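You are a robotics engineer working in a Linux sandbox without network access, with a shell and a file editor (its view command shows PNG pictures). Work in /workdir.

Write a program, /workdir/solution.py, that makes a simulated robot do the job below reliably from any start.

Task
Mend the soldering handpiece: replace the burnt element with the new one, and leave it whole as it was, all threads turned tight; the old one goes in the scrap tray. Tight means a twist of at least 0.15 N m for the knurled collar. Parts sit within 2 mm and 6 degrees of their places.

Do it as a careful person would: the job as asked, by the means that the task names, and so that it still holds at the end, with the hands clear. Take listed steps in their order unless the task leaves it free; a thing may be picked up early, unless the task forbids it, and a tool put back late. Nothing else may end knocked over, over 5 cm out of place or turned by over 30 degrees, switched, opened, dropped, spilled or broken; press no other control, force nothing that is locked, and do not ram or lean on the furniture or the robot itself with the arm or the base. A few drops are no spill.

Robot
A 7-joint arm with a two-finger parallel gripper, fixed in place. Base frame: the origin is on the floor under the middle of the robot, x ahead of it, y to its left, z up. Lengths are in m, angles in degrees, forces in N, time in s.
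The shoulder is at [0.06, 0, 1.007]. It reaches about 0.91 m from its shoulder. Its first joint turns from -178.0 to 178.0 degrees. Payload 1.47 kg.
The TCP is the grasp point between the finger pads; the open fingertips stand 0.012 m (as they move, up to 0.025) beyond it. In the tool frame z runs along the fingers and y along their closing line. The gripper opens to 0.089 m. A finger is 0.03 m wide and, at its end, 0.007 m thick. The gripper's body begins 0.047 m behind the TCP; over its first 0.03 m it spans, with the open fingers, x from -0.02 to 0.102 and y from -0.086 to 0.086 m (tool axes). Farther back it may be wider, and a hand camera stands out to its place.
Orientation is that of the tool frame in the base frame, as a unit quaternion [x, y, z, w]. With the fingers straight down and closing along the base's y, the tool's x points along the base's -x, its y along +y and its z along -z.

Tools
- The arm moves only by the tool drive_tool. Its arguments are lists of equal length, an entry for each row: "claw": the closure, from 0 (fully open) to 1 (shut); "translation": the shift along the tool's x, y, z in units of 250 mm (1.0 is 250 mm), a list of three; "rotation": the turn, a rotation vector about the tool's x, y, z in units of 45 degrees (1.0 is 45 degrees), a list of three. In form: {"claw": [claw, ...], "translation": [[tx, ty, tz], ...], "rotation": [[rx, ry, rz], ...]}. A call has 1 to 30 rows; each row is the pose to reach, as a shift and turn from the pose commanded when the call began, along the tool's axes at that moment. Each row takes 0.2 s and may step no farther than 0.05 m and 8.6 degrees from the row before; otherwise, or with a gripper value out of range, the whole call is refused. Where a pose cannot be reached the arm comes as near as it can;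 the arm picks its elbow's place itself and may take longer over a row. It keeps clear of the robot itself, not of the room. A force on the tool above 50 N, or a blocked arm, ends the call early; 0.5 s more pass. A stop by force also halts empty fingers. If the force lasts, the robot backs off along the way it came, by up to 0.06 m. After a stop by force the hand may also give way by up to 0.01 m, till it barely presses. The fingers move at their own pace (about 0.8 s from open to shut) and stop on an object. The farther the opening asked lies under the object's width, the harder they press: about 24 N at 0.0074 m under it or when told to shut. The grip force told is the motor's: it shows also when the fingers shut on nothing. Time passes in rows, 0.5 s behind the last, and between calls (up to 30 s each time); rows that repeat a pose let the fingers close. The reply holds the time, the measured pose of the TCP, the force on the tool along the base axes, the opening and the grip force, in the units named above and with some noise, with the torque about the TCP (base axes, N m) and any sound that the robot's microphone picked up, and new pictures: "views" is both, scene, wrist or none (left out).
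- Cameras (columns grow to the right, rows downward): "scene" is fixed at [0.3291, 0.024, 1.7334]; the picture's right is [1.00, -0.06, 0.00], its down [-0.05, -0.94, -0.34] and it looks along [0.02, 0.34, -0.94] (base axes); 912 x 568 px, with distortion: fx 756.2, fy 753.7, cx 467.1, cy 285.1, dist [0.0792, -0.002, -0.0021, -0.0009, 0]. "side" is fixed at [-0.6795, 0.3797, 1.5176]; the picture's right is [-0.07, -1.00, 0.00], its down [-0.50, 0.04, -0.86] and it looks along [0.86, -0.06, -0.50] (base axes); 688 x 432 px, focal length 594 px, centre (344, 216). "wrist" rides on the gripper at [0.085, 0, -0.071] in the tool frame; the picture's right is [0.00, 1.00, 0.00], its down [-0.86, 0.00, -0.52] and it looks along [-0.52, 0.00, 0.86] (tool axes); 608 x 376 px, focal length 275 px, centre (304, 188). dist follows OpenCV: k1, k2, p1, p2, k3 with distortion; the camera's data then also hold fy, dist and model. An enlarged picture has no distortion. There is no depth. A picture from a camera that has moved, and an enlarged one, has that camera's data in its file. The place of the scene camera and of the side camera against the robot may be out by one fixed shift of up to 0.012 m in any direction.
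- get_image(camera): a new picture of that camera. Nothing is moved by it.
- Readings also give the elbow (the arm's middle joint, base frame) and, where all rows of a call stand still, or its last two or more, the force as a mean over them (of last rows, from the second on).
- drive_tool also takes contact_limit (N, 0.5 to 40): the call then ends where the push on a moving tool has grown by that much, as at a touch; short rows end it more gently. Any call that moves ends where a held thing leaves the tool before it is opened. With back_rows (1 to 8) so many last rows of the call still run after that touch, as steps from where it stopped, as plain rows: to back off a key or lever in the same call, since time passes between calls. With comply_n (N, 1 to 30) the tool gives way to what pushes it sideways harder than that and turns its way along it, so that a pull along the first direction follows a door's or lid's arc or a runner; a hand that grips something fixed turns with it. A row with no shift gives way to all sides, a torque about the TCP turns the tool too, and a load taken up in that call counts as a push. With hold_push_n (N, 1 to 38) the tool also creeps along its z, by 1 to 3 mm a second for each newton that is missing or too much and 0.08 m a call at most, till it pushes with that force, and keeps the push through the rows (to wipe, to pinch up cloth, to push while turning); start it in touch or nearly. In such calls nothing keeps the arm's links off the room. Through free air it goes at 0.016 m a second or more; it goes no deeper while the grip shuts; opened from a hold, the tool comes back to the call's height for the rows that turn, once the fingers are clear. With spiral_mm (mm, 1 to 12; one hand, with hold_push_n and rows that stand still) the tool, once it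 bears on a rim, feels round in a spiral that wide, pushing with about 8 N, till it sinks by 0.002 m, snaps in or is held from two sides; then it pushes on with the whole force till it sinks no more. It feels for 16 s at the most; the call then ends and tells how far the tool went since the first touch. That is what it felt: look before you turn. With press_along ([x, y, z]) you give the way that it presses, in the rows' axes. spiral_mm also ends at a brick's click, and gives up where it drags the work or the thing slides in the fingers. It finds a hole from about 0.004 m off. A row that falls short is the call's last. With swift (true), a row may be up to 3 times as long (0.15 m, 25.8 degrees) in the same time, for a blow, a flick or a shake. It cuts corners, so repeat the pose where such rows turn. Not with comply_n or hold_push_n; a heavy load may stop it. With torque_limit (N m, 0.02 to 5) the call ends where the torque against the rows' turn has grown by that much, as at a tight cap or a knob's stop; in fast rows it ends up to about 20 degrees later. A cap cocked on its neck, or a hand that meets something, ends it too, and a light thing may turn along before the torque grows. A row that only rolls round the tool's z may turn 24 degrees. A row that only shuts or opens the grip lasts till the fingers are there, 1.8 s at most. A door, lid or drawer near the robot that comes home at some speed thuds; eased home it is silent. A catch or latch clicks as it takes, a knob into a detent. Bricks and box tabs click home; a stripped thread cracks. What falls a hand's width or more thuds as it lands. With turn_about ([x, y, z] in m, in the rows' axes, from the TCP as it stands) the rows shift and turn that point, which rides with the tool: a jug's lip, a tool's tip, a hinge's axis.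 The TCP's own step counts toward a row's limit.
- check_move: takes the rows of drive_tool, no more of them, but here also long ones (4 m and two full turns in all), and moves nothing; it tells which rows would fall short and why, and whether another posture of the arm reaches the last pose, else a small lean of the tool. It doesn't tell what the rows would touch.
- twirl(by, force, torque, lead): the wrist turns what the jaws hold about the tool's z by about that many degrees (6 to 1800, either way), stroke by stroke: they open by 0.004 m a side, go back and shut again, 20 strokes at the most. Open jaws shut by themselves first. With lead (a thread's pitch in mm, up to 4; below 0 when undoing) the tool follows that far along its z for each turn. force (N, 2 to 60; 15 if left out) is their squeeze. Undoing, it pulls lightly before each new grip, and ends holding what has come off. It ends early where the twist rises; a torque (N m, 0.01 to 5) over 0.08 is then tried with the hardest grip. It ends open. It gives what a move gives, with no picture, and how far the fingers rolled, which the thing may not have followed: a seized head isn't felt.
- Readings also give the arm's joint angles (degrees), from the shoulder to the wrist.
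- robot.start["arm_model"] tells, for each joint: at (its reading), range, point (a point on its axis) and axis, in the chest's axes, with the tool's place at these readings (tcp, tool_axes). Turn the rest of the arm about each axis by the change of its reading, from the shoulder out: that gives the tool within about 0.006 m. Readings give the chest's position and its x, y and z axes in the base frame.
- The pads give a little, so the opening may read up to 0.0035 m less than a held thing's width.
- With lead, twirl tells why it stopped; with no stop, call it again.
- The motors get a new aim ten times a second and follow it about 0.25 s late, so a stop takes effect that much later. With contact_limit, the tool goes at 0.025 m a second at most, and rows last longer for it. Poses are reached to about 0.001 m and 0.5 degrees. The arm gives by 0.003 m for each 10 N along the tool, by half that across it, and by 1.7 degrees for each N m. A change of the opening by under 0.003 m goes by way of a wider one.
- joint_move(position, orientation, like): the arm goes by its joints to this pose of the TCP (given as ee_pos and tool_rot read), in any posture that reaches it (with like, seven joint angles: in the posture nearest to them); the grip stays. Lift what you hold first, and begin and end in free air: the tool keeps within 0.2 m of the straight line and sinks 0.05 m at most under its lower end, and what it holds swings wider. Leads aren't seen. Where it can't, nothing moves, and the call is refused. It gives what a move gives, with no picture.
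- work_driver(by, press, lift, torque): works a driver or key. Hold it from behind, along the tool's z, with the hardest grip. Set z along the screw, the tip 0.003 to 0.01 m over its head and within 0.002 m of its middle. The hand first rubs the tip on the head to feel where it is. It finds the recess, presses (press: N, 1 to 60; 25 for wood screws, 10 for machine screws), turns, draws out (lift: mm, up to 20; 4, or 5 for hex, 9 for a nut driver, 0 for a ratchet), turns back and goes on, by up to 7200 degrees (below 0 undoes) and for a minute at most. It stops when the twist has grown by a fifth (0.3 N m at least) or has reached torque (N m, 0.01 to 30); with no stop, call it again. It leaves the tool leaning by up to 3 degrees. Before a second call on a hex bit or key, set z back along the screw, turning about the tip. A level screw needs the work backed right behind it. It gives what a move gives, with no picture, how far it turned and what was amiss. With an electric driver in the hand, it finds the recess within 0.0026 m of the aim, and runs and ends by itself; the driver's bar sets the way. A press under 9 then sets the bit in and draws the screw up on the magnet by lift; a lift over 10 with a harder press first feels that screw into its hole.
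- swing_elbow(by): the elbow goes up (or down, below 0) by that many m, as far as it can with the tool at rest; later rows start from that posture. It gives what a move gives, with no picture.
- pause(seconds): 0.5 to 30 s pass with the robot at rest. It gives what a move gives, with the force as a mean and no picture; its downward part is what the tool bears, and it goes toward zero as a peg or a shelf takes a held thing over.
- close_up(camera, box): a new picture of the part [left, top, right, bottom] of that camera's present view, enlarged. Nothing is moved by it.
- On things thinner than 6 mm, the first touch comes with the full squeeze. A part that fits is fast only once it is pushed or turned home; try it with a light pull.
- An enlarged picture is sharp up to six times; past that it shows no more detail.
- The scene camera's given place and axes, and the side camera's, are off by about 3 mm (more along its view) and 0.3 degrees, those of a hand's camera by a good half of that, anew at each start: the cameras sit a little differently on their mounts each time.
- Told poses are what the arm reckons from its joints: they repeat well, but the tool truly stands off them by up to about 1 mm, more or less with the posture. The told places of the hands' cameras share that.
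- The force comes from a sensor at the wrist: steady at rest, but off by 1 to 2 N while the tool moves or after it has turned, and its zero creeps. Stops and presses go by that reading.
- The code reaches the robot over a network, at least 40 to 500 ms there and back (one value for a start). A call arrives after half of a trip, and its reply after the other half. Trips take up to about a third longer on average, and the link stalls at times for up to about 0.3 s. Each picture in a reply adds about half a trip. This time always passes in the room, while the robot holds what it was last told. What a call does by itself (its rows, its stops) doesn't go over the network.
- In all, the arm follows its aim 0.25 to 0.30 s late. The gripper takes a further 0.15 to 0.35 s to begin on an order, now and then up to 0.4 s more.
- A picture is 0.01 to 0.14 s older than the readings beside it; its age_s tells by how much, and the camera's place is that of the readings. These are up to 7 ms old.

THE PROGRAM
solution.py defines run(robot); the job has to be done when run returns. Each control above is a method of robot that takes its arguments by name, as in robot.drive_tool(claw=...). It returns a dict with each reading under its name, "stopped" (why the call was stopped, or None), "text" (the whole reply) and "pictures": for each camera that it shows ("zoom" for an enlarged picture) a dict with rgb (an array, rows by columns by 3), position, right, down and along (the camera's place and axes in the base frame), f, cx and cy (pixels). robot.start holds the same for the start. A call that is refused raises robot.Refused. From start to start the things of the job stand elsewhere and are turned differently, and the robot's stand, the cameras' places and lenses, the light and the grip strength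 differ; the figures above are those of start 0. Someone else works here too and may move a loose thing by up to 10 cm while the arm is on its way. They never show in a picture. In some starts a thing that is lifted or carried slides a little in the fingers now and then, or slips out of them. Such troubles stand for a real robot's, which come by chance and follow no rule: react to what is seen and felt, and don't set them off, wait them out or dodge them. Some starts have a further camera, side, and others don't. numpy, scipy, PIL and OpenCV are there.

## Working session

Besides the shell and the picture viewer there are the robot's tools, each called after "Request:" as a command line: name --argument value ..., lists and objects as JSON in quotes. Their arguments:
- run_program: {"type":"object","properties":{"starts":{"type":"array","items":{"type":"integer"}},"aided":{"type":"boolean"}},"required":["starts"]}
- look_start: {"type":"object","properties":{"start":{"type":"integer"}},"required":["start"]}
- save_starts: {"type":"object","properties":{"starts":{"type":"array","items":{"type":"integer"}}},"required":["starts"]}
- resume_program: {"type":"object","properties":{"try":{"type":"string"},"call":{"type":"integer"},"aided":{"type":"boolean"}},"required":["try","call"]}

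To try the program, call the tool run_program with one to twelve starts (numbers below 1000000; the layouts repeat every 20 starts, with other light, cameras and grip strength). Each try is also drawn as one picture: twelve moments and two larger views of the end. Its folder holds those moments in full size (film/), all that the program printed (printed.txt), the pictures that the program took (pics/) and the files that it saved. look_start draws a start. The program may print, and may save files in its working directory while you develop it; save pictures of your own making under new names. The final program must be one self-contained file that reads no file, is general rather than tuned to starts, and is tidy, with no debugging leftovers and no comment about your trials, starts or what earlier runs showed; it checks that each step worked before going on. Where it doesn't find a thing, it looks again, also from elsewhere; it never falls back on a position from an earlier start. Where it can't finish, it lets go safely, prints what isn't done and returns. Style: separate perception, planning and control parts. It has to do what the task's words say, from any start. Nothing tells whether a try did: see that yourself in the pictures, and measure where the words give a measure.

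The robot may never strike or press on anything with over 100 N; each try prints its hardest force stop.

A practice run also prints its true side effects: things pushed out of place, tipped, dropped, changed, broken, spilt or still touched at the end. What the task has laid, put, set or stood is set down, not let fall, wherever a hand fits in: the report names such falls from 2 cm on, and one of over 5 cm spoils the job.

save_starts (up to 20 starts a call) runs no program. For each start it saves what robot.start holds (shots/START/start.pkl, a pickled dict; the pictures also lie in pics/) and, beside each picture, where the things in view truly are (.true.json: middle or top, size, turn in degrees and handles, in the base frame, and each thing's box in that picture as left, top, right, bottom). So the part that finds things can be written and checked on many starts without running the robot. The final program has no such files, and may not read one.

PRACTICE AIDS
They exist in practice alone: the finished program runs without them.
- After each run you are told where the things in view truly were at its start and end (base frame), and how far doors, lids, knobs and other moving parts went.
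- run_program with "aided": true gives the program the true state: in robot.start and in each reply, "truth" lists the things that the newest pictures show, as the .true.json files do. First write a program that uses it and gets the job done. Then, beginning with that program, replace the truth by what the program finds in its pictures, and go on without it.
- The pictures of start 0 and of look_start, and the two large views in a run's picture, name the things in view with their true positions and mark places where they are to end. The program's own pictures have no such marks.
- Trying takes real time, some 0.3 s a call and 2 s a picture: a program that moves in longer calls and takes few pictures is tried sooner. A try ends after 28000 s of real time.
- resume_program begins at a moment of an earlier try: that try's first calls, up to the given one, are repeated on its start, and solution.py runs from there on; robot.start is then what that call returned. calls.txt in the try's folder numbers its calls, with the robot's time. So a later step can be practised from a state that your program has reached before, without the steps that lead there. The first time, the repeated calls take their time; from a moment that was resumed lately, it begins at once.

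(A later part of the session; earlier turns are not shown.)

```bash
cd /workdir && ls && wc -l src/*.py dev/* && ls runs* 2>/dev/null | tail -30
```

```text
__pycache__
dev
m.png
m0.png
m1.png
pics
runs
shots
solution.py
src
start0
   333 src/a_model.py
   240 src/b_fit.py
   214 src/c_find.py
   431 src/d_plan.py
   123 src/e_control.py
   562 src/f_job.py
    85 dev/base.py
     3 dev/build.sh
    32 dev/dig.py
    15 dev/e1.py
    20 dev/e2.py
    28 dev/e3.py
    39 dev/e4.py
    49 dev/e5.py
   106 dev/e6.py
    20 dev/e7.py
    48 dev/e8.py
     9 dev/e9.py
     9 dev/geo.py
    83 dev/hook.py
     3 dev/lg.sh
    10 dev/mont.py
    16 dev/rect.py
    13 dev/rect2.py
     9 dev/show.py
    16 dev/t1.py
    18 dev/t2.py
    25 dev/t3.py
     7 dev/t4.py
    22 dev/t5.py
    20 dev/t6.py
    15 dev/t7.py
    17 dev/t8.py
     7 dev/t9.py
    30 dev/tl.py
    21 dev/x1.py
  2698 total
002_start0
003_start0
004_start0
005_start0
006_start0
007_start23
007_start24
007_start26
007_start29
007_start30
007_start34
007_start35
007_start39
008_start23
009_start0
010_start0
011_start0
011_start23
012_start0
013_start0
014_start0
014_start23
015_start24
015_start26
015_start29
015_start30
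015_start34
015_start35
015_start39
```

```bash
cd /workdir && cat src/a_model.py src/b_fit.py
```

```text
"""Mend the soldering handpiece: swap the burnt element for the new one.

The file has five parts: the shapes of the things, perception (finding them in pictures),
planning (where the hand can go), control (moving and feeling) and the job's steps.
Lengths are in m unless marked as mm, angles in degrees.
"""
import contextlib
import itertools
import math
from functools import cached_property

import cv2
import numpy as np
from scipy.spatial.transform import Rotation

MM = 0.001
EX, EY, UP = np.eye(3)
ORIGIN = np.zeros(3)


class Trouble(Exception):
    """A step has not worked; it may be tried again."""


def unit(v):
    v = np.asarray(v, float)
    return v / np.maximum(np.linalg.norm(v, axis=-1, keepdims=True), 1e-12)


def level(v):
    return np.array([v[0], v[1], 0.0])


def level_distance(a, b):
    return np.linalg.norm((a - b)[..., :2], axis=-1)


def at_height(point, z):
    return np.array([point[0], point[1], z])


def heading(v):
    return math.degrees(math.atan2(v[1], v[0]))


def wrapped(angle):
    return (angle + 180.0) % 360.0 - 180.0


def turn(axis, angle):
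    return Rotation.from_rotvec(unit(axis) * math.radians(angle)).as_matrix()


def angle_between(a, b):
    return math.degrees(math.acos(np.clip(unit(a) @ unit(b), -1.0, 1.0)))


class Pose:
    """A place and the three axes of a frame, as the columns of R."""

    def __init__(self, p, R=None):
        self.p = np.array(p, float)
        self.R = np.eye(3) if R is None else np.array(R, float)

    @classmethod
    def along(cls, p, axis):
        """The pose with its z along the axis and its y level."""
        z = unit(axis)
        y = turn(UP, heading(z))[:, 1]
        return cls(p, np.column_stack([np.cross(y, z), y, z]))

    @property
    def axis(self):
        return self.R[:, 2]

    def __matmul__(self, other):
        return Pose(self.apply(other.p), self.R @ other.R)

    def inverse(self):
        return Pose(-self.p @ self.R, self.R.T)

    def apply(self, points):
        return np.asarray(points) @ self.R.T + self.p

    def local(self, points):
        return (np.asarray(points) - self.p) @ self.R

    def shifted(self, by):
        return Pose(self.p + by, self.R)

    def turned(self, rotation, pivot):
        return Pose(pivot + rotation @ (self.p - pivot), rotation @ self.R)

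    def spun(self, angle):
        return Pose(self.p, self.R @ turn(UP, angle))

    def angle_to(self, other):
        return math.degrees(Rotation.from_matrix(self.R.T @ other.R).magnitude())


# ----------------------------------------------------------------------------------------------
# Shapes
# ----------------------------------------------------------------------------------------------

class Lathe:
    """A round body. Its outside, bore and visible rings are (height, radius) pairs in mm."""

    def __init__(self, outside, rings, bore=((0, 0), (1, 0))):
        self.outside = np.array(outside, float) * MM
        self.rings = np.array(rings, float) * MM
        self.bore = np.array(bore, float) * MM
        self.length = self.outside[-1, 0]
        self.radius = self.outside[:, 1].max()

    def radius_at(self, height):
        return np.interp(height, *self.outside.T)

    def contour(self, eye, step):
        """Points and tangents of the rings, and of the sides as they are seen from eye."""
        points, tangents = [], []
        away, bearing = math.hypot(eye[0], eye[1]), math.atan2(eye[1], eye[0])
        for (z0, r0), (z1, r1) in zip(self.outside, self.outside[1:]):
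            if z1 - z0 < 1.5 * MM:
                continue
            grazing = (r0 + (eye[2] - z0) * (r1 - r0) / (z1 - z0)) / max(away, 1e-6)
            for side in (-1, 1) if abs(grazing) < 1 else ():
                a = bearing + side * math.acos(grazing)
                out = np.array([math.cos(a), math.sin(a), 0.0])
                line, along = sample_line(out * r0 + UP * z0, out * r1 + UP * z1, step)
                points.append(line)
                tangents.append(along)
        for z, r in self.rings:
            a = np.linspace(0, 2 * math.pi, max(12, int(8 * r / step)), endpoint=False)
            points.append(np.column_stack([r * np.cos(a), r * np.sin(a), np.full(len(a), z)]))
            tangents.append(np.column_stack([-np.sin(a), np.cos(a), np.zeros(len(a))]))
        return np.vstack(points), np.vstack(tangents)

    def hides(self, points, eye):
        """Which of the points lie behind or inside the body."""
        rays = unit(eye - points)
        flat = np.maximum((rays[:, :2] ** 2).sum(1), 1e-9)
        nearest = -(points[:, :2] * rays[:, :2]).sum(1) / flat
        miss = ((points[:, :2] + rays[:, :2] * nearest[:, None]) ** 2).sum(1)
        half = np.sqrt(np.maximum(self.radius ** 2 - miss, 0) / flat)
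        ends = (np.array([[0.0], [self.length]]) - points[:, 2]) / (rays[:, 2] + 1e-9)
        first = np.maximum(np.maximum(nearest - half, ends.min(0)), 0)
        last = np.minimum(nearest + half, ends.max(0))
        steps = first[:, None] + (last - first)[:, None] * np.linspace(0, 1, 30)
        probes = points[:, None] + rays[:, None] * steps[..., None]
        r, z, skin = np.hypot(probes[..., 0], probes[..., 1]), probes[..., 2], 0.08 * MM
        outer = np.minimum(self.radius_at(z - skin), self.radius_at(z + skin)) - skin
        inner = np.interp(z, *self.bore.T)
        solid = (r < outer) & (r >= inner + skin * (inner > 0))
        return (solid & (z > skin) & (z < self.length - skin)).any(1) & (last > first)

    def skin(self):
        """Points that cover the outside, for clearance checks."""
        z = np.linspace(0, self.length, int(self.length / (4 * MM)) + 2)[:, None]
        a = np.linspace(0, 2 * math.pi, 12, endpoint=False)
        r = self.radius_at(z)
        return np.stack([r * np.cos(a), r * np.sin(a), z + 0 * a], -1).reshape(-1, 3)


class Block:
    """A box that stands on its frame's origin, narrower by taper at its foot; sizes are in mm."""

    def __init__(self, length, width, height, taper=0):
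        self.high = np.array([length / 2, width / 2, height]) * MM
        self.low = -level(self.high)
        self.taper = taper * MM

    def covers(self, points):
        return (np.abs(points[..., :2]) < self.high[:2]).all(-1)

    def sides(self):
        corners = np.array([[1, -1, 0], [1, 1, 0], [-1, 1, 0], [-1, -1, 0]]) * self.high
        return zip(corners, np.roll(corners, -1, 0))

    def contour(self, eye, step):
        top = UP * self.high[2]
        lines = [sample_line(a + top, b + top, step) for a, b in self.sides()]
        lines += [sample_line(a - np.sign(a) * self.taper, b - np.sign(b) * self.taper, step)
                  for a, b in self.sides()
                  if (eye - a) @ unit(a + b) > (eye - top)[2] * self.taper / top[2]]
        return np.vstack([line[0] for line in lines]), np.vstack([line[1] for line in lines])

    def hides(self, points, eye):
        rays = unit(eye - points) + 1e-9
        ends = np.stack([self.low + 0.2 * MM - points, self.high - 0.2 * MM - points]) / rays
        return ends.max(0).min(1) > np.maximum(ends.min(0).max(1), 0)

    def skin(self):
        heights = np.arange(self.high[2], 0, -8 * MM)
        return np.vstack([sample_line(a + UP * z, b + UP * z, 4 * MM)[0]
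                          for a, b in self.sides() for z in heights])


def sample_line(a, b, step):
    count = max(1, int(np.linalg.norm(b - a) / step))
    points = a + (b - a) * ((np.arange(count) + 0.5) / count)[:, None]
    return points, np.tile(unit(b - a), (count, 1))


class Thing:
    """Shapes that move as one; pieces are (shape, offset) pairs in the frame given by pose."""

    def __init__(self, pieces, pose, middle=(0, 0, 0)):
        self.pieces, self.pose, self.middle = pieces, pose, np.array(middle, float)

    @property
    def centre(self):
        return self.pose.apply(self.middle)

    def placed(self, pose):
        return Thing(self.pieces, pose, self.middle)

    def moved(self, twist):
        """The thing shifted by twist[:3] and turned about its centre by twist[3:] (radians)."""
        rotation = Rotation.from_rotvec(twist[3:]).as_matrix()
        return self.placed(self.pose.turned(rotation, self.centre).shifted(twist[:3]))

    def hides(self, points, eye):
        points, eye = self.pose.local(points), self.pose.local(eye)
        return np.any([shape.hides(points - at, eye - at) for shape, at in self.pieces], axis=0)

    def contour(self, eye, step, others=()):
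        """The visible edge points and their tangents, in the base frame."""
        drawn = [(*shape.contour(self.pose.local(eye) - at, step), at) for shape, at in self.pieces]
        points = self.pose.apply(np.vstack([p + at for p, _, at in drawn]))
        tangents = np.vstack([t for _, t, _ in drawn]) @ self.pose.R.T
        seen = ~np.any([thing.hides(points, eye) for thing in (self, *others)], axis=0)
        return points[seen], tangents[seen]

    def skin(self):
        return self.pose.apply(np.vstack([shape.skin() + at for shape, at in self.pieces]))


class Part:
    """A part of the handpiece. Heights are in mm.

    seat: its foot over the bench when fitted; mouth: the same where it begins to go on;
    grip: the stretch of it that the fingers take; peg: its place on the rest.
    """

    def __init__(self, name, shape, seat, mouth, grip, peg):
        self.name, self.shape, self.peg = name, shape, peg
        self.seat, self.mouth, self.grip = seat * MM, mouth * MM, np.array(grip) * MM
        self.length, self.radius = shape.length, shape.radius
        self.width = 2 * float(shape.radius_at(self.grip.mean()))

    def at(self, pose):
        return Thing([(self.shape, ORIGIN)], pose, UP * self.length / 2)

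    def lying(self, spot, axis):
        """The part's pose when it rests on a level spot with its axis along the given one."""
        middle = spot + UP * (self.length / 2 if abs(axis[2]) > 0.5 else self.radius)
        return Pose.along(middle - axis * self.length / 2, axis)


ELEMENT_OUTSIDE = [(0, 3.7), (0.8, 4.5), (11.2, 4.5), (12, 3.7), (12.01, 3), (69.2, 3), (70, 2.2)]
ELEMENT_RINGS = [(0.8, 4.5), (11.2, 4.5), (12.01, 3), (70, 2.2)]
NEW = Part('new element', Lathe(ELEMENT_OUTSIDE, ELEMENT_RINGS),
           seat=100, mouth=112, grip=(42, 62), peg=0)
OLD = Part('burnt element', Lathe(ELEMENT_OUTSIDE, ELEMENT_RINGS + [(26, 3), (34, 3)]),
           seat=100, mouth=112, grip=(42, 62), peg=None)
BIT = Part('soldering bit',
           Lathe([(0, 5), (32, 5), (32.01, 3.1), (44, 3.1), (56, 0.55)],
                 [(0, 5), (32, 5), (41, 3.1), (56, 0.55)]),
           seat=142, mouth=170, grip=(14, 30), peg=1)
BARREL = Part('barrel',
              Lathe([(0, 8.8), (2, 8.8), (2.01, 7.2), (63, 7.2), (66, 5.4)],
                    [(0, 8.8), (2, 8.8), (2.01, 7.2), (40, 7.2), (60, 7.2), (66, 5.4), (66, 3.6)]),
              seat=112, mouth=196, grip=(36, 56), peg=2)
COLLAR = Part('collar',
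              Lathe([(0, 13.4), (1, 13.8), (12.7, 13.8), (15.8, 12)],
                    [(0, 13.4), (12.7, 13.8), (15.8, 12), (15.8, 7.6), (0, 9.8)],
                    bore=[(0, 9.8), (9, 9.4), (9.01, 7.6), (15.8, 7.6)]),
              seat=105, mouth=196, grip=(4, 13), peg=3)

HANDLE = Lathe([(0, 12.5), (21, 12.8), (39, 12), (50, 14.9), (52, 14.9), (55, 10.5), (55.01, 9),
                (65.5, 9), (67, 7.6)],
               [(22.5, 13.3), (24.7, 13), (27.5, 13.3), (29.7, 13), (32.5, 13.3), (34.7, 13),
                (52, 14.9), (67, 7.6), (67, 5.3)], bore=[(54.9, 0), (55, 4.7), (66, 4.7), (67, 5.3)])
HANDLE_FOOT = 45 * MM
HOLDER_BULK = Block(62, 62, 15)
HOLDER = [(Block(64, 64, 7), ORIGIN), (Block(108, 25, 4), ORIGIN), (Block(43, 48, 45), ORIGIN)]
TRAY = Block(130, 90, 28, taper=4)
TRAY_WALLS = [wall for side in (-MM, MM) for wall in ((Block(130, 4, 28), EY * 43 * side),
                                                      (Block(4, 90, 28), EX * 63 * side))]
TRAY_FLOOR = 4 * MM
PLATE = Block(219.5, 59.5, 12)
PEGS = [Lathe([(0, 9), (14, 9)], [(0, 9), (14, 9)], bore=[(0, 5), (14, 5.7)]),
        Lathe([(0, 2.5), (15, 2.5), (16, 1.5)], [(0, 2.5), (16, 1.5)]),
        Lathe([(0, 4.7), (19, 4.7), (20, 3.7)], [(0, 4.7), (20, 3.7)]),
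        Lathe([(0, 6.4), (9, 6.4), (10, 5.3)], [(0, 6.4), (10, 5.3)])]
PEG_PLACES = [np.array([x, 0, 12]) * MM for x in np.linspace(-80, 80, 4)]
REST = [(PLATE, ORIGIN), *zip(PEGS, PEG_PLACES)]
LEAFLET = np.array([[0.45 * z - 8, y, z]
                    for y in range(-330, 331, 12) for z in range(0, 271, 12)]) * MM
THREAD_PITCH = 1.5 * MM
THREAD_LENGTH = 6 * MM


def handpiece_at(pose, parts):
    pieces = [(HANDLE, UP * HANDLE_FOOT)] + [(part.shape, UP * part.seat) for part in parts]
    return Thing(pieces, pose, UP * BARREL.seat)


FINGERTIP = np.array([0, 0, 25]) * MM
CAMERA_PLACE = np.array([85, 0, -71]) * MM


def finger_boxes(opening):
    """The fingers and their links as (low, high) corners in the tool frame."""
    y = opening / 2 / MM
    z = float(np.interp(opening / MM, [0, 13, 28, 40, 62, 89], [24.3, 25.2, 25, 24.2, 20.5, 12.5]))
    side = np.array([[(-15, y, z - 40), (15, y + 7, z)],
                     [(-15, y + 2, z - 50), (15, y + 15, z - 16)],
                     [(-15, y + 2, z - 72), (15, y + 26, z - 33)],
                     [(-7, y + 20, -75), (7, min(y + 52, 86), z - 52)]]) * MM
    return np.concatenate([side, np.sort(side * [1, -1, 1], axis=1)])


HAND_BOXES = np.array([[(-27, -52, -80), (28, 52, -46)],
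                       [(-38, -52, -290), (38, 52, -80)],
                       [(-57, -18, -118), (-33, 18, -81)],
                       [(72, -15, -100), (110, 15, -62)],
                       [(36, -6, -128), (80, 6, -88)]]) * MM


def box_corners(boxes):
    picks = np.array([[i, j, k] for i in (0, 1) for j in (0, 1) for k in (0, 1)])
    return boxes[:, picks, np.arange(3)]


# ----------------------------------------------------------------------------------------------
# Perception
# ----------------------------------------------------------------------------------------------

SURE = 0.6


class View:
    """A picture of the hand's camera; mount corrects the camera's told place, in tool axes."""

    DIRECTIONS = 12

    def __init__(self, picture, tool, opening, mount):
        self.rgb = np.asarray(picture['rgb'])[..., :3]
        self.size = np.array(self.rgb.shape[1::-1])
        self.axes = unit([picture['right'], picture['down'], picture['along']])
        self.f = float(picture['f'])
        self.middle = np.array([picture['cx'], picture['cy']]) - 0.5
        self.told_eye = np.array(picture['position'], float)
        self.tool, self.opening, self.mount = tool, opening, mount

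    @property
    def eye(self):
        return self.told_eye + self.tool.R @ self.mount

    def project(self, points):
        d = (np.asarray(points) - self.eye) @ self.axes.T
        return self.middle + self.f * d[..., :2] / np.maximum(d[..., 2:], 5 * MM)

    def on_plane(self, pixel, z):
        ray = np.append((np.asarray(pixel) - self.middle) / self.f, 1.0) @ self.axes
        return self.eye + ray * (z - self.eye[2]) / min(ray[2], -0.05)

    def pixel_size(self, point):
        return max((point - self.eye) @ self.axes[2], 0.02) / self.f

    @cached_property
    def clear(self):
        """The pixels that the fingers leave free."""
        mask = np.ones(self.rgb.shape[:2], np.uint8)
        boxes = finger_boxes(self.opening) + np.array([[[-1, -0.1, -1], [1, 0.1, 1]]]) * MM
        for corners in box_corners(boxes):
            outline = np.clip(self.project(self.tool.apply(corners)), -2e4, 2e4)
            cv2.fillConvexPoly(mask, cv2.convexHull(outline.round().astype(np.int32)), 0)
        return cv2.erode(mask, np.ones((5, 5), np.uint8), borderValue=0)

    def shows(self, pixels):
        pixels = np.clip(pixels.round().astype(int), 0, self.size - 1)
        return self.clear[pixels[..., 1], pixels[..., 0]] > 0

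    @cached_property
    def smooth(self):
        return cv2.GaussianBlur(self.rgb.astype(np.float32), (0, 0), 1.2)

    @cached_property
    def gradient(self):
        """Slopes along u and v of brightness and of two colour differences, in units of noise."""
        mix = np.array([[1, 1, 1], [0.9, -0.9, 0], [0.5, 0.5, -1]], np.float32) / 3
        planes = cv2.transform(self.smooth, mix)
        slopes = np.stack([cv2.Sobel(planes, cv2.CV_32F, *d, scale=1 / 8) for d in ((1, 0), (0, 1))])
        noise = np.percentile(np.hypot(*slopes[:, ::3, ::3]), 40, axis=(0, 1))
        return slopes / np.maximum(noise, 0.12).astype(np.float32)

    @cached_property
    def edge_distance(self):
        """For each direction of an edge's normal, every pixel's distance to such an edge."""
        strongest = np.hypot(*self.gradient).argmax(-1)[None, ..., None]
        du, dv = np.take_along_axis(self.gradient, strongest, -1)[..., 0]
        edges = cv2.Canny((du * 20).astype(np.int16), (dv * 20).astype(np.int16), 70, 110,
                          L2gradient=True) * self.clear > 0
        direction = np.arctan2(dv, du) / math.pi * self.DIRECTIONS
        half = self.DIRECTIONS / 2
        near = [np.abs((direction - k + half) % self.DIRECTIONS - half) < 1.3
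                for k in range(self.DIRECTIONS)]
        return np.stack([np.minimum(cv2.distanceTransform((~(edges & n)).astype(np.uint8),
                                                          cv2.DIST_L2, 3), 99) for n in near])

    @cached_property
    def tones(self):
        """The logarithms of red, green and blue, less the picture's brightness and colour cast."""
        logs = np.log(self.smooth + 8)
        free = logs[self.clear > 0][::7]
        grey = free.mean(1, keepdims=True)
        return logs - np.median(free - grey, axis=0) - np.median(grey)


def sample(image, pixels):
    return cv2.remap(image, pixels.astype(np.float32), None, cv2.INTER_LINEAR)


def shifts(*moves):
    """Freedoms of a fit: each is a vector as long as the search reaches."""
    return [np.concatenate([move, np.zeros(3)]) for move in moves]


def turns(angle, *axes):
    return [np.concatenate([np.zeros(3), unit(axis) * math.radians(angle)]) for axis in axes]


def on_bench(reach, angle):
    return shifts(EX * reach, EY * reach) + turns(angle, UP)


class Outline:
    """A thing's edges as they should appear in a view, and how each freedom moves them."""

    def __init__(self, view, thing, freedoms=(), others=()):
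        points, tangents = thing.contour(view.eye, self.step(view, thing), others)
        shown = view.shows(view.project(points))
        points, tangents = points[shown], tangents[shown]
        self.view, self.pixels = view, view.project(points)
        self.slack = max(2.0, 0.35 * MM / view.pixel_size(thing.centre))
        self.normals = unit(view.project(points + 1e-4 * tangents) - self.pixels)[:, ::-1] * [1, -1]
        direction = np.arctan2(self.normals[:, 1], self.normals[:, 0]) / math.pi * View.DIRECTIONS
        self.directions = direction.round().astype(int) % View.DIRECTIONS
        moves = [twist[:3] + np.cross(twist[3:], points - thing.centre) for twist in freedoms]
        self.flow = np.array([(view.project(points + 0.01 * m) - self.pixels) * 100 for m in moves])

    @staticmethod
    def step(view, thing):
        return np.clip(5 * view.pixel_size(thing.centre), 0.6 * MM, 3 * MM)

    def agreement(self, amounts, tolerance):
        """For each trial move, how many of the points come near an edge of their direction."""
        pixels = self.pixels + np.tensordot(amounts, self.flow, 1)
        pixels = np.clip(pixels + 0.5, 0, self.view.size - 1).astype(np.int32)
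        distance = self.view.edge_distance[self.directions, pixels[..., 1], pixels[..., 0]]
        return (1 / (1 + (distance / tolerance) ** 2)).sum(1)

    def edge_offsets(self, looseness=1.0):
        """For each point: how far along its normal the clearest near edge is, its weight, and
        how far the search went."""
        reach = round(2 * looseness * self.slack) / 2
        offsets = np.arange(-reach - 0.5, reach + 0.6, 0.5)
        pixels = self.pixels[:, None] + self.normals[:, None] * offsets[:, None]
        du, dv = (sample(slope, pixels) for slope in self.view.gradient)
        across = du * self.normals[:, :1, None] + dv * self.normals[:, 1:, None]
        along = du * self.normals[:, 1:, None] - dv * self.normals[:, :1, None]
        strength = np.linalg.norm(across, axis=-1)
        left, mid, right = strength[:, :-2], strength[:, 1:-1], strength[:, 2:]
        skew = np.linalg.norm(along, axis=-1)[:, 1:-1]
        peak = (mid >= left) & (mid > right) & (mid > 3.5) & (mid > 1.7 * skew)
        merit = peak * np.sqrt(mid) * np.exp(-0.5 * (offsets[1:-1] / reach) ** 2)
        best = np.arange(len(merit)), merit.argmax(1)
        bend = np.maximum(2 * mid[best] - left[best] - right[best], 1e-6)
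        fraction = np.clip(0.25 * (right[best] - left[best]) / bend, -0.25, 0.25)
        weights = peak[best] * mid[best] / (mid[best] + 6)
        return offsets[1:-1][best[1]] + fraction, weights, np.full(len(weights), reach)


def outlines(views, thing, freedoms=(), others=()):
    drawn = [Outline(view, thing, freedoms, others) for view in views]
    return [outline for outline in drawn if len(outline.pixels) >= 12]


def support(views, thing, others=()):
    """The share of the thing's visible outline that lies on edges in the pictures."""
    found = [outline.edge_offsets()[1] > 0 for outline in outlines(views, thing, (), others)]
    return float(np.concatenate(found).mean()) if found else 0.0


def search(views, thing, freedoms, others=()):
    """The best place of the thing within the reach of its freedoms, by narrowing trials."""
    drawn = outlines(views, thing, freedoms, others)
    if not drawn:
        return thing
    count = sum(len(outline.pixels) for outline in drawn)
    across = np.hstack([(outline.flow * outline.normals).sum(-1) for outline in drawn])
    stiffness, modes = np.linalg.eigh(across @ across.T / count)
    pixels_per_unit = np.sqrt(np.maximum(stiffness, 1e-6))
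    chance = np.random.default_rng(0)
    trials = chance.uniform(-1, 1, (min(6 ** len(freedoms) * 20, 4000), len(freedoms)))
    trials[:len(trials) // 4] *= 0.3
    trials[0] = 0
    for tolerance in (6.0, 4.0, 2.5, 1.5, 1.2):
        merit = sum(outline.agreement(trials, tolerance) for outline in drawn) / count
        best = trials[np.argsort(0.02 * (trials ** 2).mean(1) - merit)[:40]]
        spread = np.minimum(0.7 * tolerance / pixels_per_unit, 0.3)
        children = np.repeat(best, 20, 0) + chance.normal(size=(800, len(spread))) * spread @ modes.T
        trials = np.vstack([best, np.clip(children, -1.1, 1.1)])
    return thing.moved(best[0] @ np.array(freedoms))


def refine(views, thing, freedoms, others=()):
    """The thing drawn onto the nearest edges, by robust least squares."""
    for looseness in (2.0, 1.5, 1.25, 1.0):
        drawn = outlines(views, thing, freedoms, others)
        if not drawn:
            break
        flow = np.hstack([(outline.flow * outline.normals).sum(-1) for outline in drawn]).T
        offsets, weights, reach = np.hstack([outline.edge_offsets(looseness) for outline in drawn])
        amounts = np.zeros(len(freedoms))
        for _ in range(4):
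            trust = weights / (1 + ((offsets - flow @ amounts) / (0.4 * reach)) ** 2)
            amounts = np.linalg.solve(flow.T * trust @ flow + 8 * np.eye(len(amounts)),
                                      flow.T @ (trust * offsets))
        thing = thing.moved(amounts @ np.array(freedoms))
    return thing


def fit(views, thing, freedoms, others=()):
    """The thing as the pictures show it, and the share of its outline that they bear out."""
    rough = search(views, thing, freedoms, others)
    rough = search(views, rough, [0.3 * twist for twist in freedoms], others)
    found = refine(views, rough, freedoms, others)
    return found, support(views, found, others)


def best_of(fits, least=SURE):
    """The thing of the best fit, or None if the pictures bear none out."""
    thing, share = max(fits, key=lambda found: found[1])
    return thing if share >= least else None


def best_fit(views, guesses, freedoms, others=(), least=SURE):
    return best_of([fit(views, guess, freedoms, others) for guess in guesses], least)


def free_fit(view, guesses, reach, angle, others):
    """The best fit of a part that may have shifted by reach and tipped by angle from a guess."""
    moves = shifts(EX * reach, EY * reach, UP * 11 * MM)
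    return best_of([fit([view], guess, moves + turns(angle, *guess.pose.R.T[:2]), others)
                    for guess in guesses])


def depth_fit(view, thing, first_eye, others):
    """The fit that settles what a look from the first eye has left open."""
    ray = unit(thing.centre - first_eye)
    across = unit(np.cross(ray, thing.centre - view.eye))
    freedoms = shifts(ray * 25 * MM, across * 2 * MM) + turns(12, np.cross(ray, thing.pose.axis))
    return best_fit([view], [thing], freedoms, others, least=0.55)


def plainest_fit(view, guess, choices, others=()):
    """The fit with the first choice of freedoms that does about as well as any, or None."""
    fits = [fit([view], guess, freedoms, others) for freedoms in choices]
    enough = max(max(share for _, share in fits) - 0.06, SURE)
    return next((thing for thing, share in fits if share >= enough), None)
```

```bash
cd /workdir && cat src/c_find.py src/e_control.py
```

```text
REDNESS = np.array([1.0, -0.5, -0.5])
BLUENESS = np.array([-1.0, 0.0, 1.0])
DARKNESS = np.array([-1.0, -1.0, -1.0]) / 3


class GroundMap:
    """A view redrawn as seen from straight above, on the level plane through centre."""

    CELL = 2 * MM

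    def __init__(self, view, centre):
        steps = np.arange(-230, 231) * self.CELL
        self.points = centre + EX * steps[None, :, None] + EY * steps[:, None, None]
        self.pixels = view.project(self.points)
        self.shown = cv2.erode(view.shows(self.pixels).astype(np.uint8), np.ones((5, 5))) > 0
        self.tones = sample(view.tones, self.pixels)

    @classmethod
    def at_height(cls, view, z):
        return cls(view, view.on_plane(view.size / 2, z))

    def slopes(self, field):
        """The way in which the field rises, near unit length on every clear edge."""
        slopes = np.array(np.gradient(cv2.GaussianBlur(field, (0, 0), 1.0))[::-1]) * self.shown
        return slopes / (np.hypot(*slopes) + 0.02)

    def rectangles(self, field, block, count):
        """The poses at which the block's top best encloses a patch where the field is high."""
        dx, dy = self.slopes(field)
        inflow = -(np.gradient(dx, axis=1) + np.gradient(dy, axis=0)).astype(np.float32)
        reach = int(np.hypot(*block.high[:2]) / self.CELL) + 2
        offsets = self.points[:2 * reach + 1, :2 * reach + 1] - self.points[reach, reach]
        axes = [turn(UP, angle) for angle in range(0, 180, 3)]
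        insides = [(block.high - np.abs(offsets @ R))[..., :2].min(-1) / self.CELL for R in axes]
        merits = np.array([cv2.filter2D(inflow, -1, np.clip(k + 0.5, 0, 1)) for k in insides])
        merit, poses = merits.max(0), []
        for _ in range(count):
            v, u = np.unravel_index(merit.argmax(), merit.shape)
            foot = self.points[v, u] - UP * block.high[2]
            poses.append(Pose(foot, axes[merits[:, v, u].argmax()]))
            cv2.circle(merit, (int(u), int(v)), int(30 * MM / self.CELL), 0, -1)
        return poses


def spot_tray(view):
    """Roughly the middle of the tray's rim, from the largest red patch and its size, or None."""
    red = (view.tones @ REDNESS > 0.5).astype(np.uint8) * view.clear
    patches, _ = cv2.findContours(cv2.morphologyEx(red, cv2.MORPH_OPEN, np.ones((5, 5))),
                                  cv2.RETR_EXTERNAL, cv2.CHAIN_APPROX_SIMPLE)
    patch = max(patches, key=cv2.contourArea, default=None)
    if patch is None or cv2.contourArea(patch) < 400:
        return None
    rays = np.array([view.on_plane(p, view.eye[2] - 1) - view.eye for p in patch[:, 0]])
    middle, sides, _ = cv2.minAreaRect(rays[:, :2].astype(np.float32))
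    return view.eye + np.append(middle, -1) * math.sqrt(4 * TRAY.high[:2].prod() / np.prod(sides))


def find_tray(view, bench, doubt=0.0):
    """The tray, on a bench whose distance is in doubt by that share; None if it is not seen."""
    ground = GroundMap.at_height(view, bench + TRAY.high[2])
    pose, = ground.rectangles(ground.tones @ REDNESS, TRAY, 1)
    return best_fit([view], [Thing([(TRAY, ORIGIN)], pose)],
                    on_bench(8 * MM, 5) + shifts(doubt * (pose.p - view.eye)))


def find_plate(view, bench):
    """The rest's plate, with either end first; None if it is not seen."""
    ground = GroundMap.at_height(view, bench + PLATE.high[2])
    poses = ground.rectangles(ground.tones @ DARKNESS, PLATE, 2)
    return best_fit([view], [Thing([(PLATE, ORIGIN)], pose) for pose in poses],
                    on_bench(12 * MM, 4), least=0.7)


def clearest(views, finder, bench):
    """Of what the finder finds in each view, the one that all the views bear out best."""
    found = filter(None, (finder(view, bench) for view in views))
    best = max(found, key=lambda thing: support(views, thing), default=None)
    return best and refine(views, best, on_bench(2 * MM, 1))


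def is_gone(view, thing, others):
    """Whether the view should show a good part of the thing, and does not."""
    whole = len(thing.contour(view.eye, Outline.step(view, thing))[0])
    if len(Outline(view, thing, (), others).pixels) < 0.3 * whole:
        return False
    return support([view], refine([view], thing, on_bench(3 * MM, 2), others), others) < SURE


def spot_holders(view, bench):
    """Whole handpieces at the places that look most like the blue holder."""
    ground = GroundMap.at_height(view, bench + HOLDER_BULK.high[2])
    poses = ground.rectangles(np.maximum(ground.tones @ BLUENESS, 0.15), HOLDER_BULK, 5)
    return [handpiece_at(pose, (COLLAR, BARREL, BIT)) for pose in poses]


def spot_stray(view, before, part, bench, known):
    """Spots where something of the part's size has come to lie since the view before."""
    unexplained = np.ones(view.rgb.shape[:2], np.float32)
    for thing in known:
        outline = np.clip(view.project(thing.skin()), -2e4, 2e4).astype(np.int32)
        cv2.fillConvexPoly(unexplained, cv2.convexHull(outline), 0)
    centre = view.on_plane(view.size / 2, bench + part.radius)
    now, then = GroundMap(view, centre), GroundMap(before, centre)
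    change = now.tones - then.tones
    change = np.linalg.norm(change - np.median(change[now.shown], axis=0), axis=-1)
    change *= sample(cv2.erode(unexplained, np.ones((7, 7))), now.pixels)
    footprint = Block(max(part.length, part.width) / MM, part.width / MM + 4, part.radius / MM)
    return now.rectangles(np.maximum(change, 0.08), footprint, 3)


def resting_ways(part, spot):
    """The ways in which the part may rest on a spot whose x runs along what was seen there."""
    if part.length > part.width:
        axes = [spot.R[:, 0], -spot.R[:, 0]]
    else:
        axes = [UP, -UP] + [turn(UP, angle)[:, 0] for angle in range(0, 360, 45)]
    return [part.at(part.lying(spot.p, axis)) for axis in axes]


def find_leaflet(view, start, outward):
    """A pose on the foot of the pale board beyond start, with x pointing behind it, or None."""
    ground = GroundMap(view, start)
    offsets = ground.points - start
    brightness = ground.tones[..., 0]
    near = ground.shown & (np.linalg.norm(offsets, axis=-1) < 0.15)
    paler = np.clip((brightness - np.percentile(brightness[near], 65)) / 0.15, 0, 1)
    slopes = ground.slopes(brightness) * paler
    merit, foot = 0.15, None
    for angle in np.arange(-50, 50, 1.5):
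        axes = turn(UP, outward + angle)
        cells = np.clip(offsets @ axes[:, 0] / ground.CELL, 0, 250).astype(int)
        rise = np.bincount(cells.ravel(), np.tensordot(axes[:2, 0], slopes, 1).ravel(), 251)
        rise = np.convolve(rise, np.ones(3) / 3, 'same')[40:-2] * ground.CELL
        first = np.argmax(rise >= 0.7 * rise.max())
        if rise.max() > merit:
            merit, foot = rise.max(), Pose(start + axes[:, 0] * (first + 40) * ground.CELL, axes)
    return foot


def find_clutter(view, bench):
    """Points at which the bench is not bare: the outlines of things, and its own edge."""
    ground = GroundMap.at_height(view, bench)
    return ground.points[np.hypot(*ground.slopes(ground.tones @ DARKNESS)) > 0.45][::3]


def calibrate(views, sightings):
    """The true place of a point that was sighted in each view, and the camera's true mount."""
    rows, targets = [np.hstack([np.zeros((3, 3)), 0.08 * np.eye(3)])], [np.zeros(3)]
    for view, point in zip(views, sightings):
        ray = unit(point - view.eye)
        weight = np.eye(3) - 0.85 * np.outer(ray, ray)
        rows.append(weight @ np.hstack([np.eye(3), -view.tool.R]))
        targets.append(weight @ (point - view.tool.R @ view.mount))
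    return np.split(np.linalg.lstsq(np.vstack(rows), np.hstack(targets), rcond=None)[0], 2)


class Scene:
    """What is known of the bench: the fixtures, and the pose of each part that is not held."""

    def __init__(self, base):
        self.base = base
        self.bench = base.p[2]
        self.holder = Thing(HOLDER, base)
        self.rest = self.tray = self.leaflet = self.clutter = None
        self.poses = {part: Pose(base.p + UP * part.seat) for part in (OLD, BIT, BARREL, COLLAR)}
        self.suspected = []

    def is_fitted(self, part):
        """Whether the part is on the handpiece."""
        return part in self.poses and level_distance(self.poses[part].p, self.base.p) < 6 * MM

    def handpiece(self):
        return handpiece_at(self.base, filter(self.is_fitted, self.poses))

    def parts(self, without=None):
        return [part.at(pose) for part, pose in self.poses.items() if part is not without]

    def solids(self, without=None):
        """The things that can hide another."""
        things = [self.holder, handpiece_at(self.base, ())] + self.parts(without)
        if self.rest not in (None, without):
            things.append(self.rest)
        if self.tray not in (None, without):
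            things.append(Thing(TRAY_WALLS, self.tray.pose))
        return things

    def obstacles(self):
        """Points on all that the hand has to keep clear of."""
        skins = [thing.skin() for thing in self.solids() + self.suspected]
        return np.vstack(skins + ([self.leaflet.apply(LEAFLET)] if self.leaflet else []))

    def floor(self, points):
        """The height of the level surface under each point."""
        heights = np.full(points.shape[:-1], self.bench)
        tops = [(self.holder, block, block.high[2]) for block, _ in HOLDER]
        tops += [(self.rest, PLATE, PLATE.high[2]), (self.tray, TRAY, TRAY_FLOOR)]
        for thing, block, top in tops:
            if thing:
                over = block.covers(thing.pose.local(points))
                heights = np.maximum(heights, self.bench + top * over)
        return heights

    def move(self, thing, pose):
        """Note the new pose of the rest or the tray, with the parts on it; how far it has gone."""
        block, before = thing.pieces[0][0], thing.skin()
        if pose.R[:, 0] @ thing.pose.R[:, 0] < 0:
            pose = pose.spun(180)
        for part, old in self.poses.items():
            if block.covers(thing.pose.local(part.at(old).centre)):
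                self.poses[part] = pose @ thing.pose.inverse() @ old
        thing.pose = pose
        return level_distance(thing.skin(), before).max()


# ----------------------------------------------------------------------------------------------
# Control
# ----------------------------------------------------------------------------------------------

WIDE_OPEN = 0.0887
OPENINGS = [0.0, 0.0128, 0.0281, 0.0448, 0.0619, WIDE_OPEN]
CLOSURES = [1.0, 0.85, 0.68, 0.5, 0.3, 0.0]
ROWS_PER_CALL = 30


class Arm:
    """Moves the hand, and notices when a held part leaves it.

    pose is the measured pose of the tool; aim is the commanded one, from which rows count.
    """

    def __init__(self, robot):
        self.robot = robot
        self.hold = None
        self.opening = robot.start['width']
        self.note(robot.start)
        self.aim = self.pose

    def note(self, reply):
        self.reply, self.width = reply, reply['width']
        self.pose = Pose(reply['ee_pos'], Rotation.from_quat(reply['tool_rot']).as_matrix())

    def send(self, poses, **options):
        rows = [self.aim.inverse() @ pose for pose in poses]
        spins = Rotation.from_matrix([row.R for row in rows]).as_rotvec()
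        try:
            self.note(self.robot.drive_tool(
                claw=[float(np.interp(self.opening, OPENINGS, CLOSURES))] * len(rows),
                translation=[(row.p / 0.25).tolist() for row in rows],
                rotation=(np.degrees(spins) / 45).tolist(), **options))
        except self.robot.Refused as refusal:
            raise Trouble(f'a move was refused ({refusal})') from refusal
        self.aim = self.pose if self.reply['stopped'] or 'hold_push_n' in options else poses[-1]
        if self.hold and self.width < self.hold.part.width - 3 * MM:
            part, self.hold = self.hold.part, None
            raise Trouble(f'the {part.name} has left the fingers')

    def drive(self, path, **options):
        """Go through the poses; False if the arm was stopped on the way."""
        for first in range(0, len(path), ROWS_PER_CALL):
            self.send(path[first:first + ROWS_PER_CALL], **options)
            if self.reply['stopped']:
                return False
        return True

    def near(self, pose, distance, angle):
        return np.linalg.norm(pose.p - self.pose.p) < distance and pose.angle_to(self.pose) < angle

    def follow(self, path):
        """Go along a path through free air, and trim the aim by where the tool comes to rest."""
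        if not self.drive(path + [path[-1]]):
            raise Trouble(f"the arm was stopped ({self.reply['stopped']})")
        if not self.near(self.aim, 15 * MM, 5):
            self.aim = self.pose
            raise Trouble('the arm fell short of its aim')
        self.aim = between(self.aim, self.pose, 0.4)

    def go(self, pose):
        self.follow(straight(self.aim, pose, 0.02, gently=True))

    def feel(self, shift, force, step=4 * MM):
        """Shift the hand until it meets that force; True if it went all the way."""
        path = straight(self.aim, self.aim.shifted(shift), step)
        return self.drive(path[1:], contact_limit=force)

    def feel_for_hole(self):
        self.send([self.aim] * 10, hold_push_n=4, spiral_mm=3,
                  press_along=(-UP @ self.aim.R).tolist())

    def open(self, opening):
        self.hold, self.opening = None, min(opening, WIDE_OPEN)
        self.send([self.aim] * 2)

    def grip(self, hold):
        self.open(0.0)
        width = self.width
        if abs(width - hold.part.width) > 2.5 * MM:
            self.open(hold.opening)
            raise Trouble(f'the fingers shut to {width / MM:.0f} mm at the {hold.part.name}')
        self.hold = hold

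    def release(self):
        """Open the fingers just enough; the hold that they had."""
        hold = self.hold
        self.open(hold.opening)
        return hold

    def twist(self, pivot):
        """The torque on the hand about the upright through pivot."""
        lever = np.cross(self.pose.p - pivot, self.reply['contact_force'])
        return self.reply['moment'][2] + lever[2]


class Camera:
    """Takes pictures with the hand's camera."""

    def __init__(self, robot, arm):
        self.robot, self.arm, self.mount = robot, arm, np.zeros(3)
        self.first = self.wide()

    def view(self, picture):
        return View(picture, self.arm.pose, self.arm.width, self.mount)

    def wide(self):
        return self.view(self.robot.get_image(camera='wrist')['pictures']['wrist'])

    def zoom(self, points, margin):
        """An enlarged picture of the points and of so much around them."""
        size = self.first.size
        around = (points[:, None] + np.vstack([np.eye(3), -np.eye(3)]) * margin).reshape(-1, 3)
        pixels = self.first.project(self.first.tool.apply(self.arm.pose.local(around)))
        low, high = np.clip([pixels.min(0), pixels.max(0)], 0, size)
        span = size * max(((high - low) / size).max(), 1 / 6)
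        corner = np.clip((low + high - span) / 2, 0, size - span)
        box = [int(edge) for edge in (*corner, *(corner + span))]
        return self.view(self.robot.close_up(camera='wrist', box=box)['pictures']['zoom'])
```

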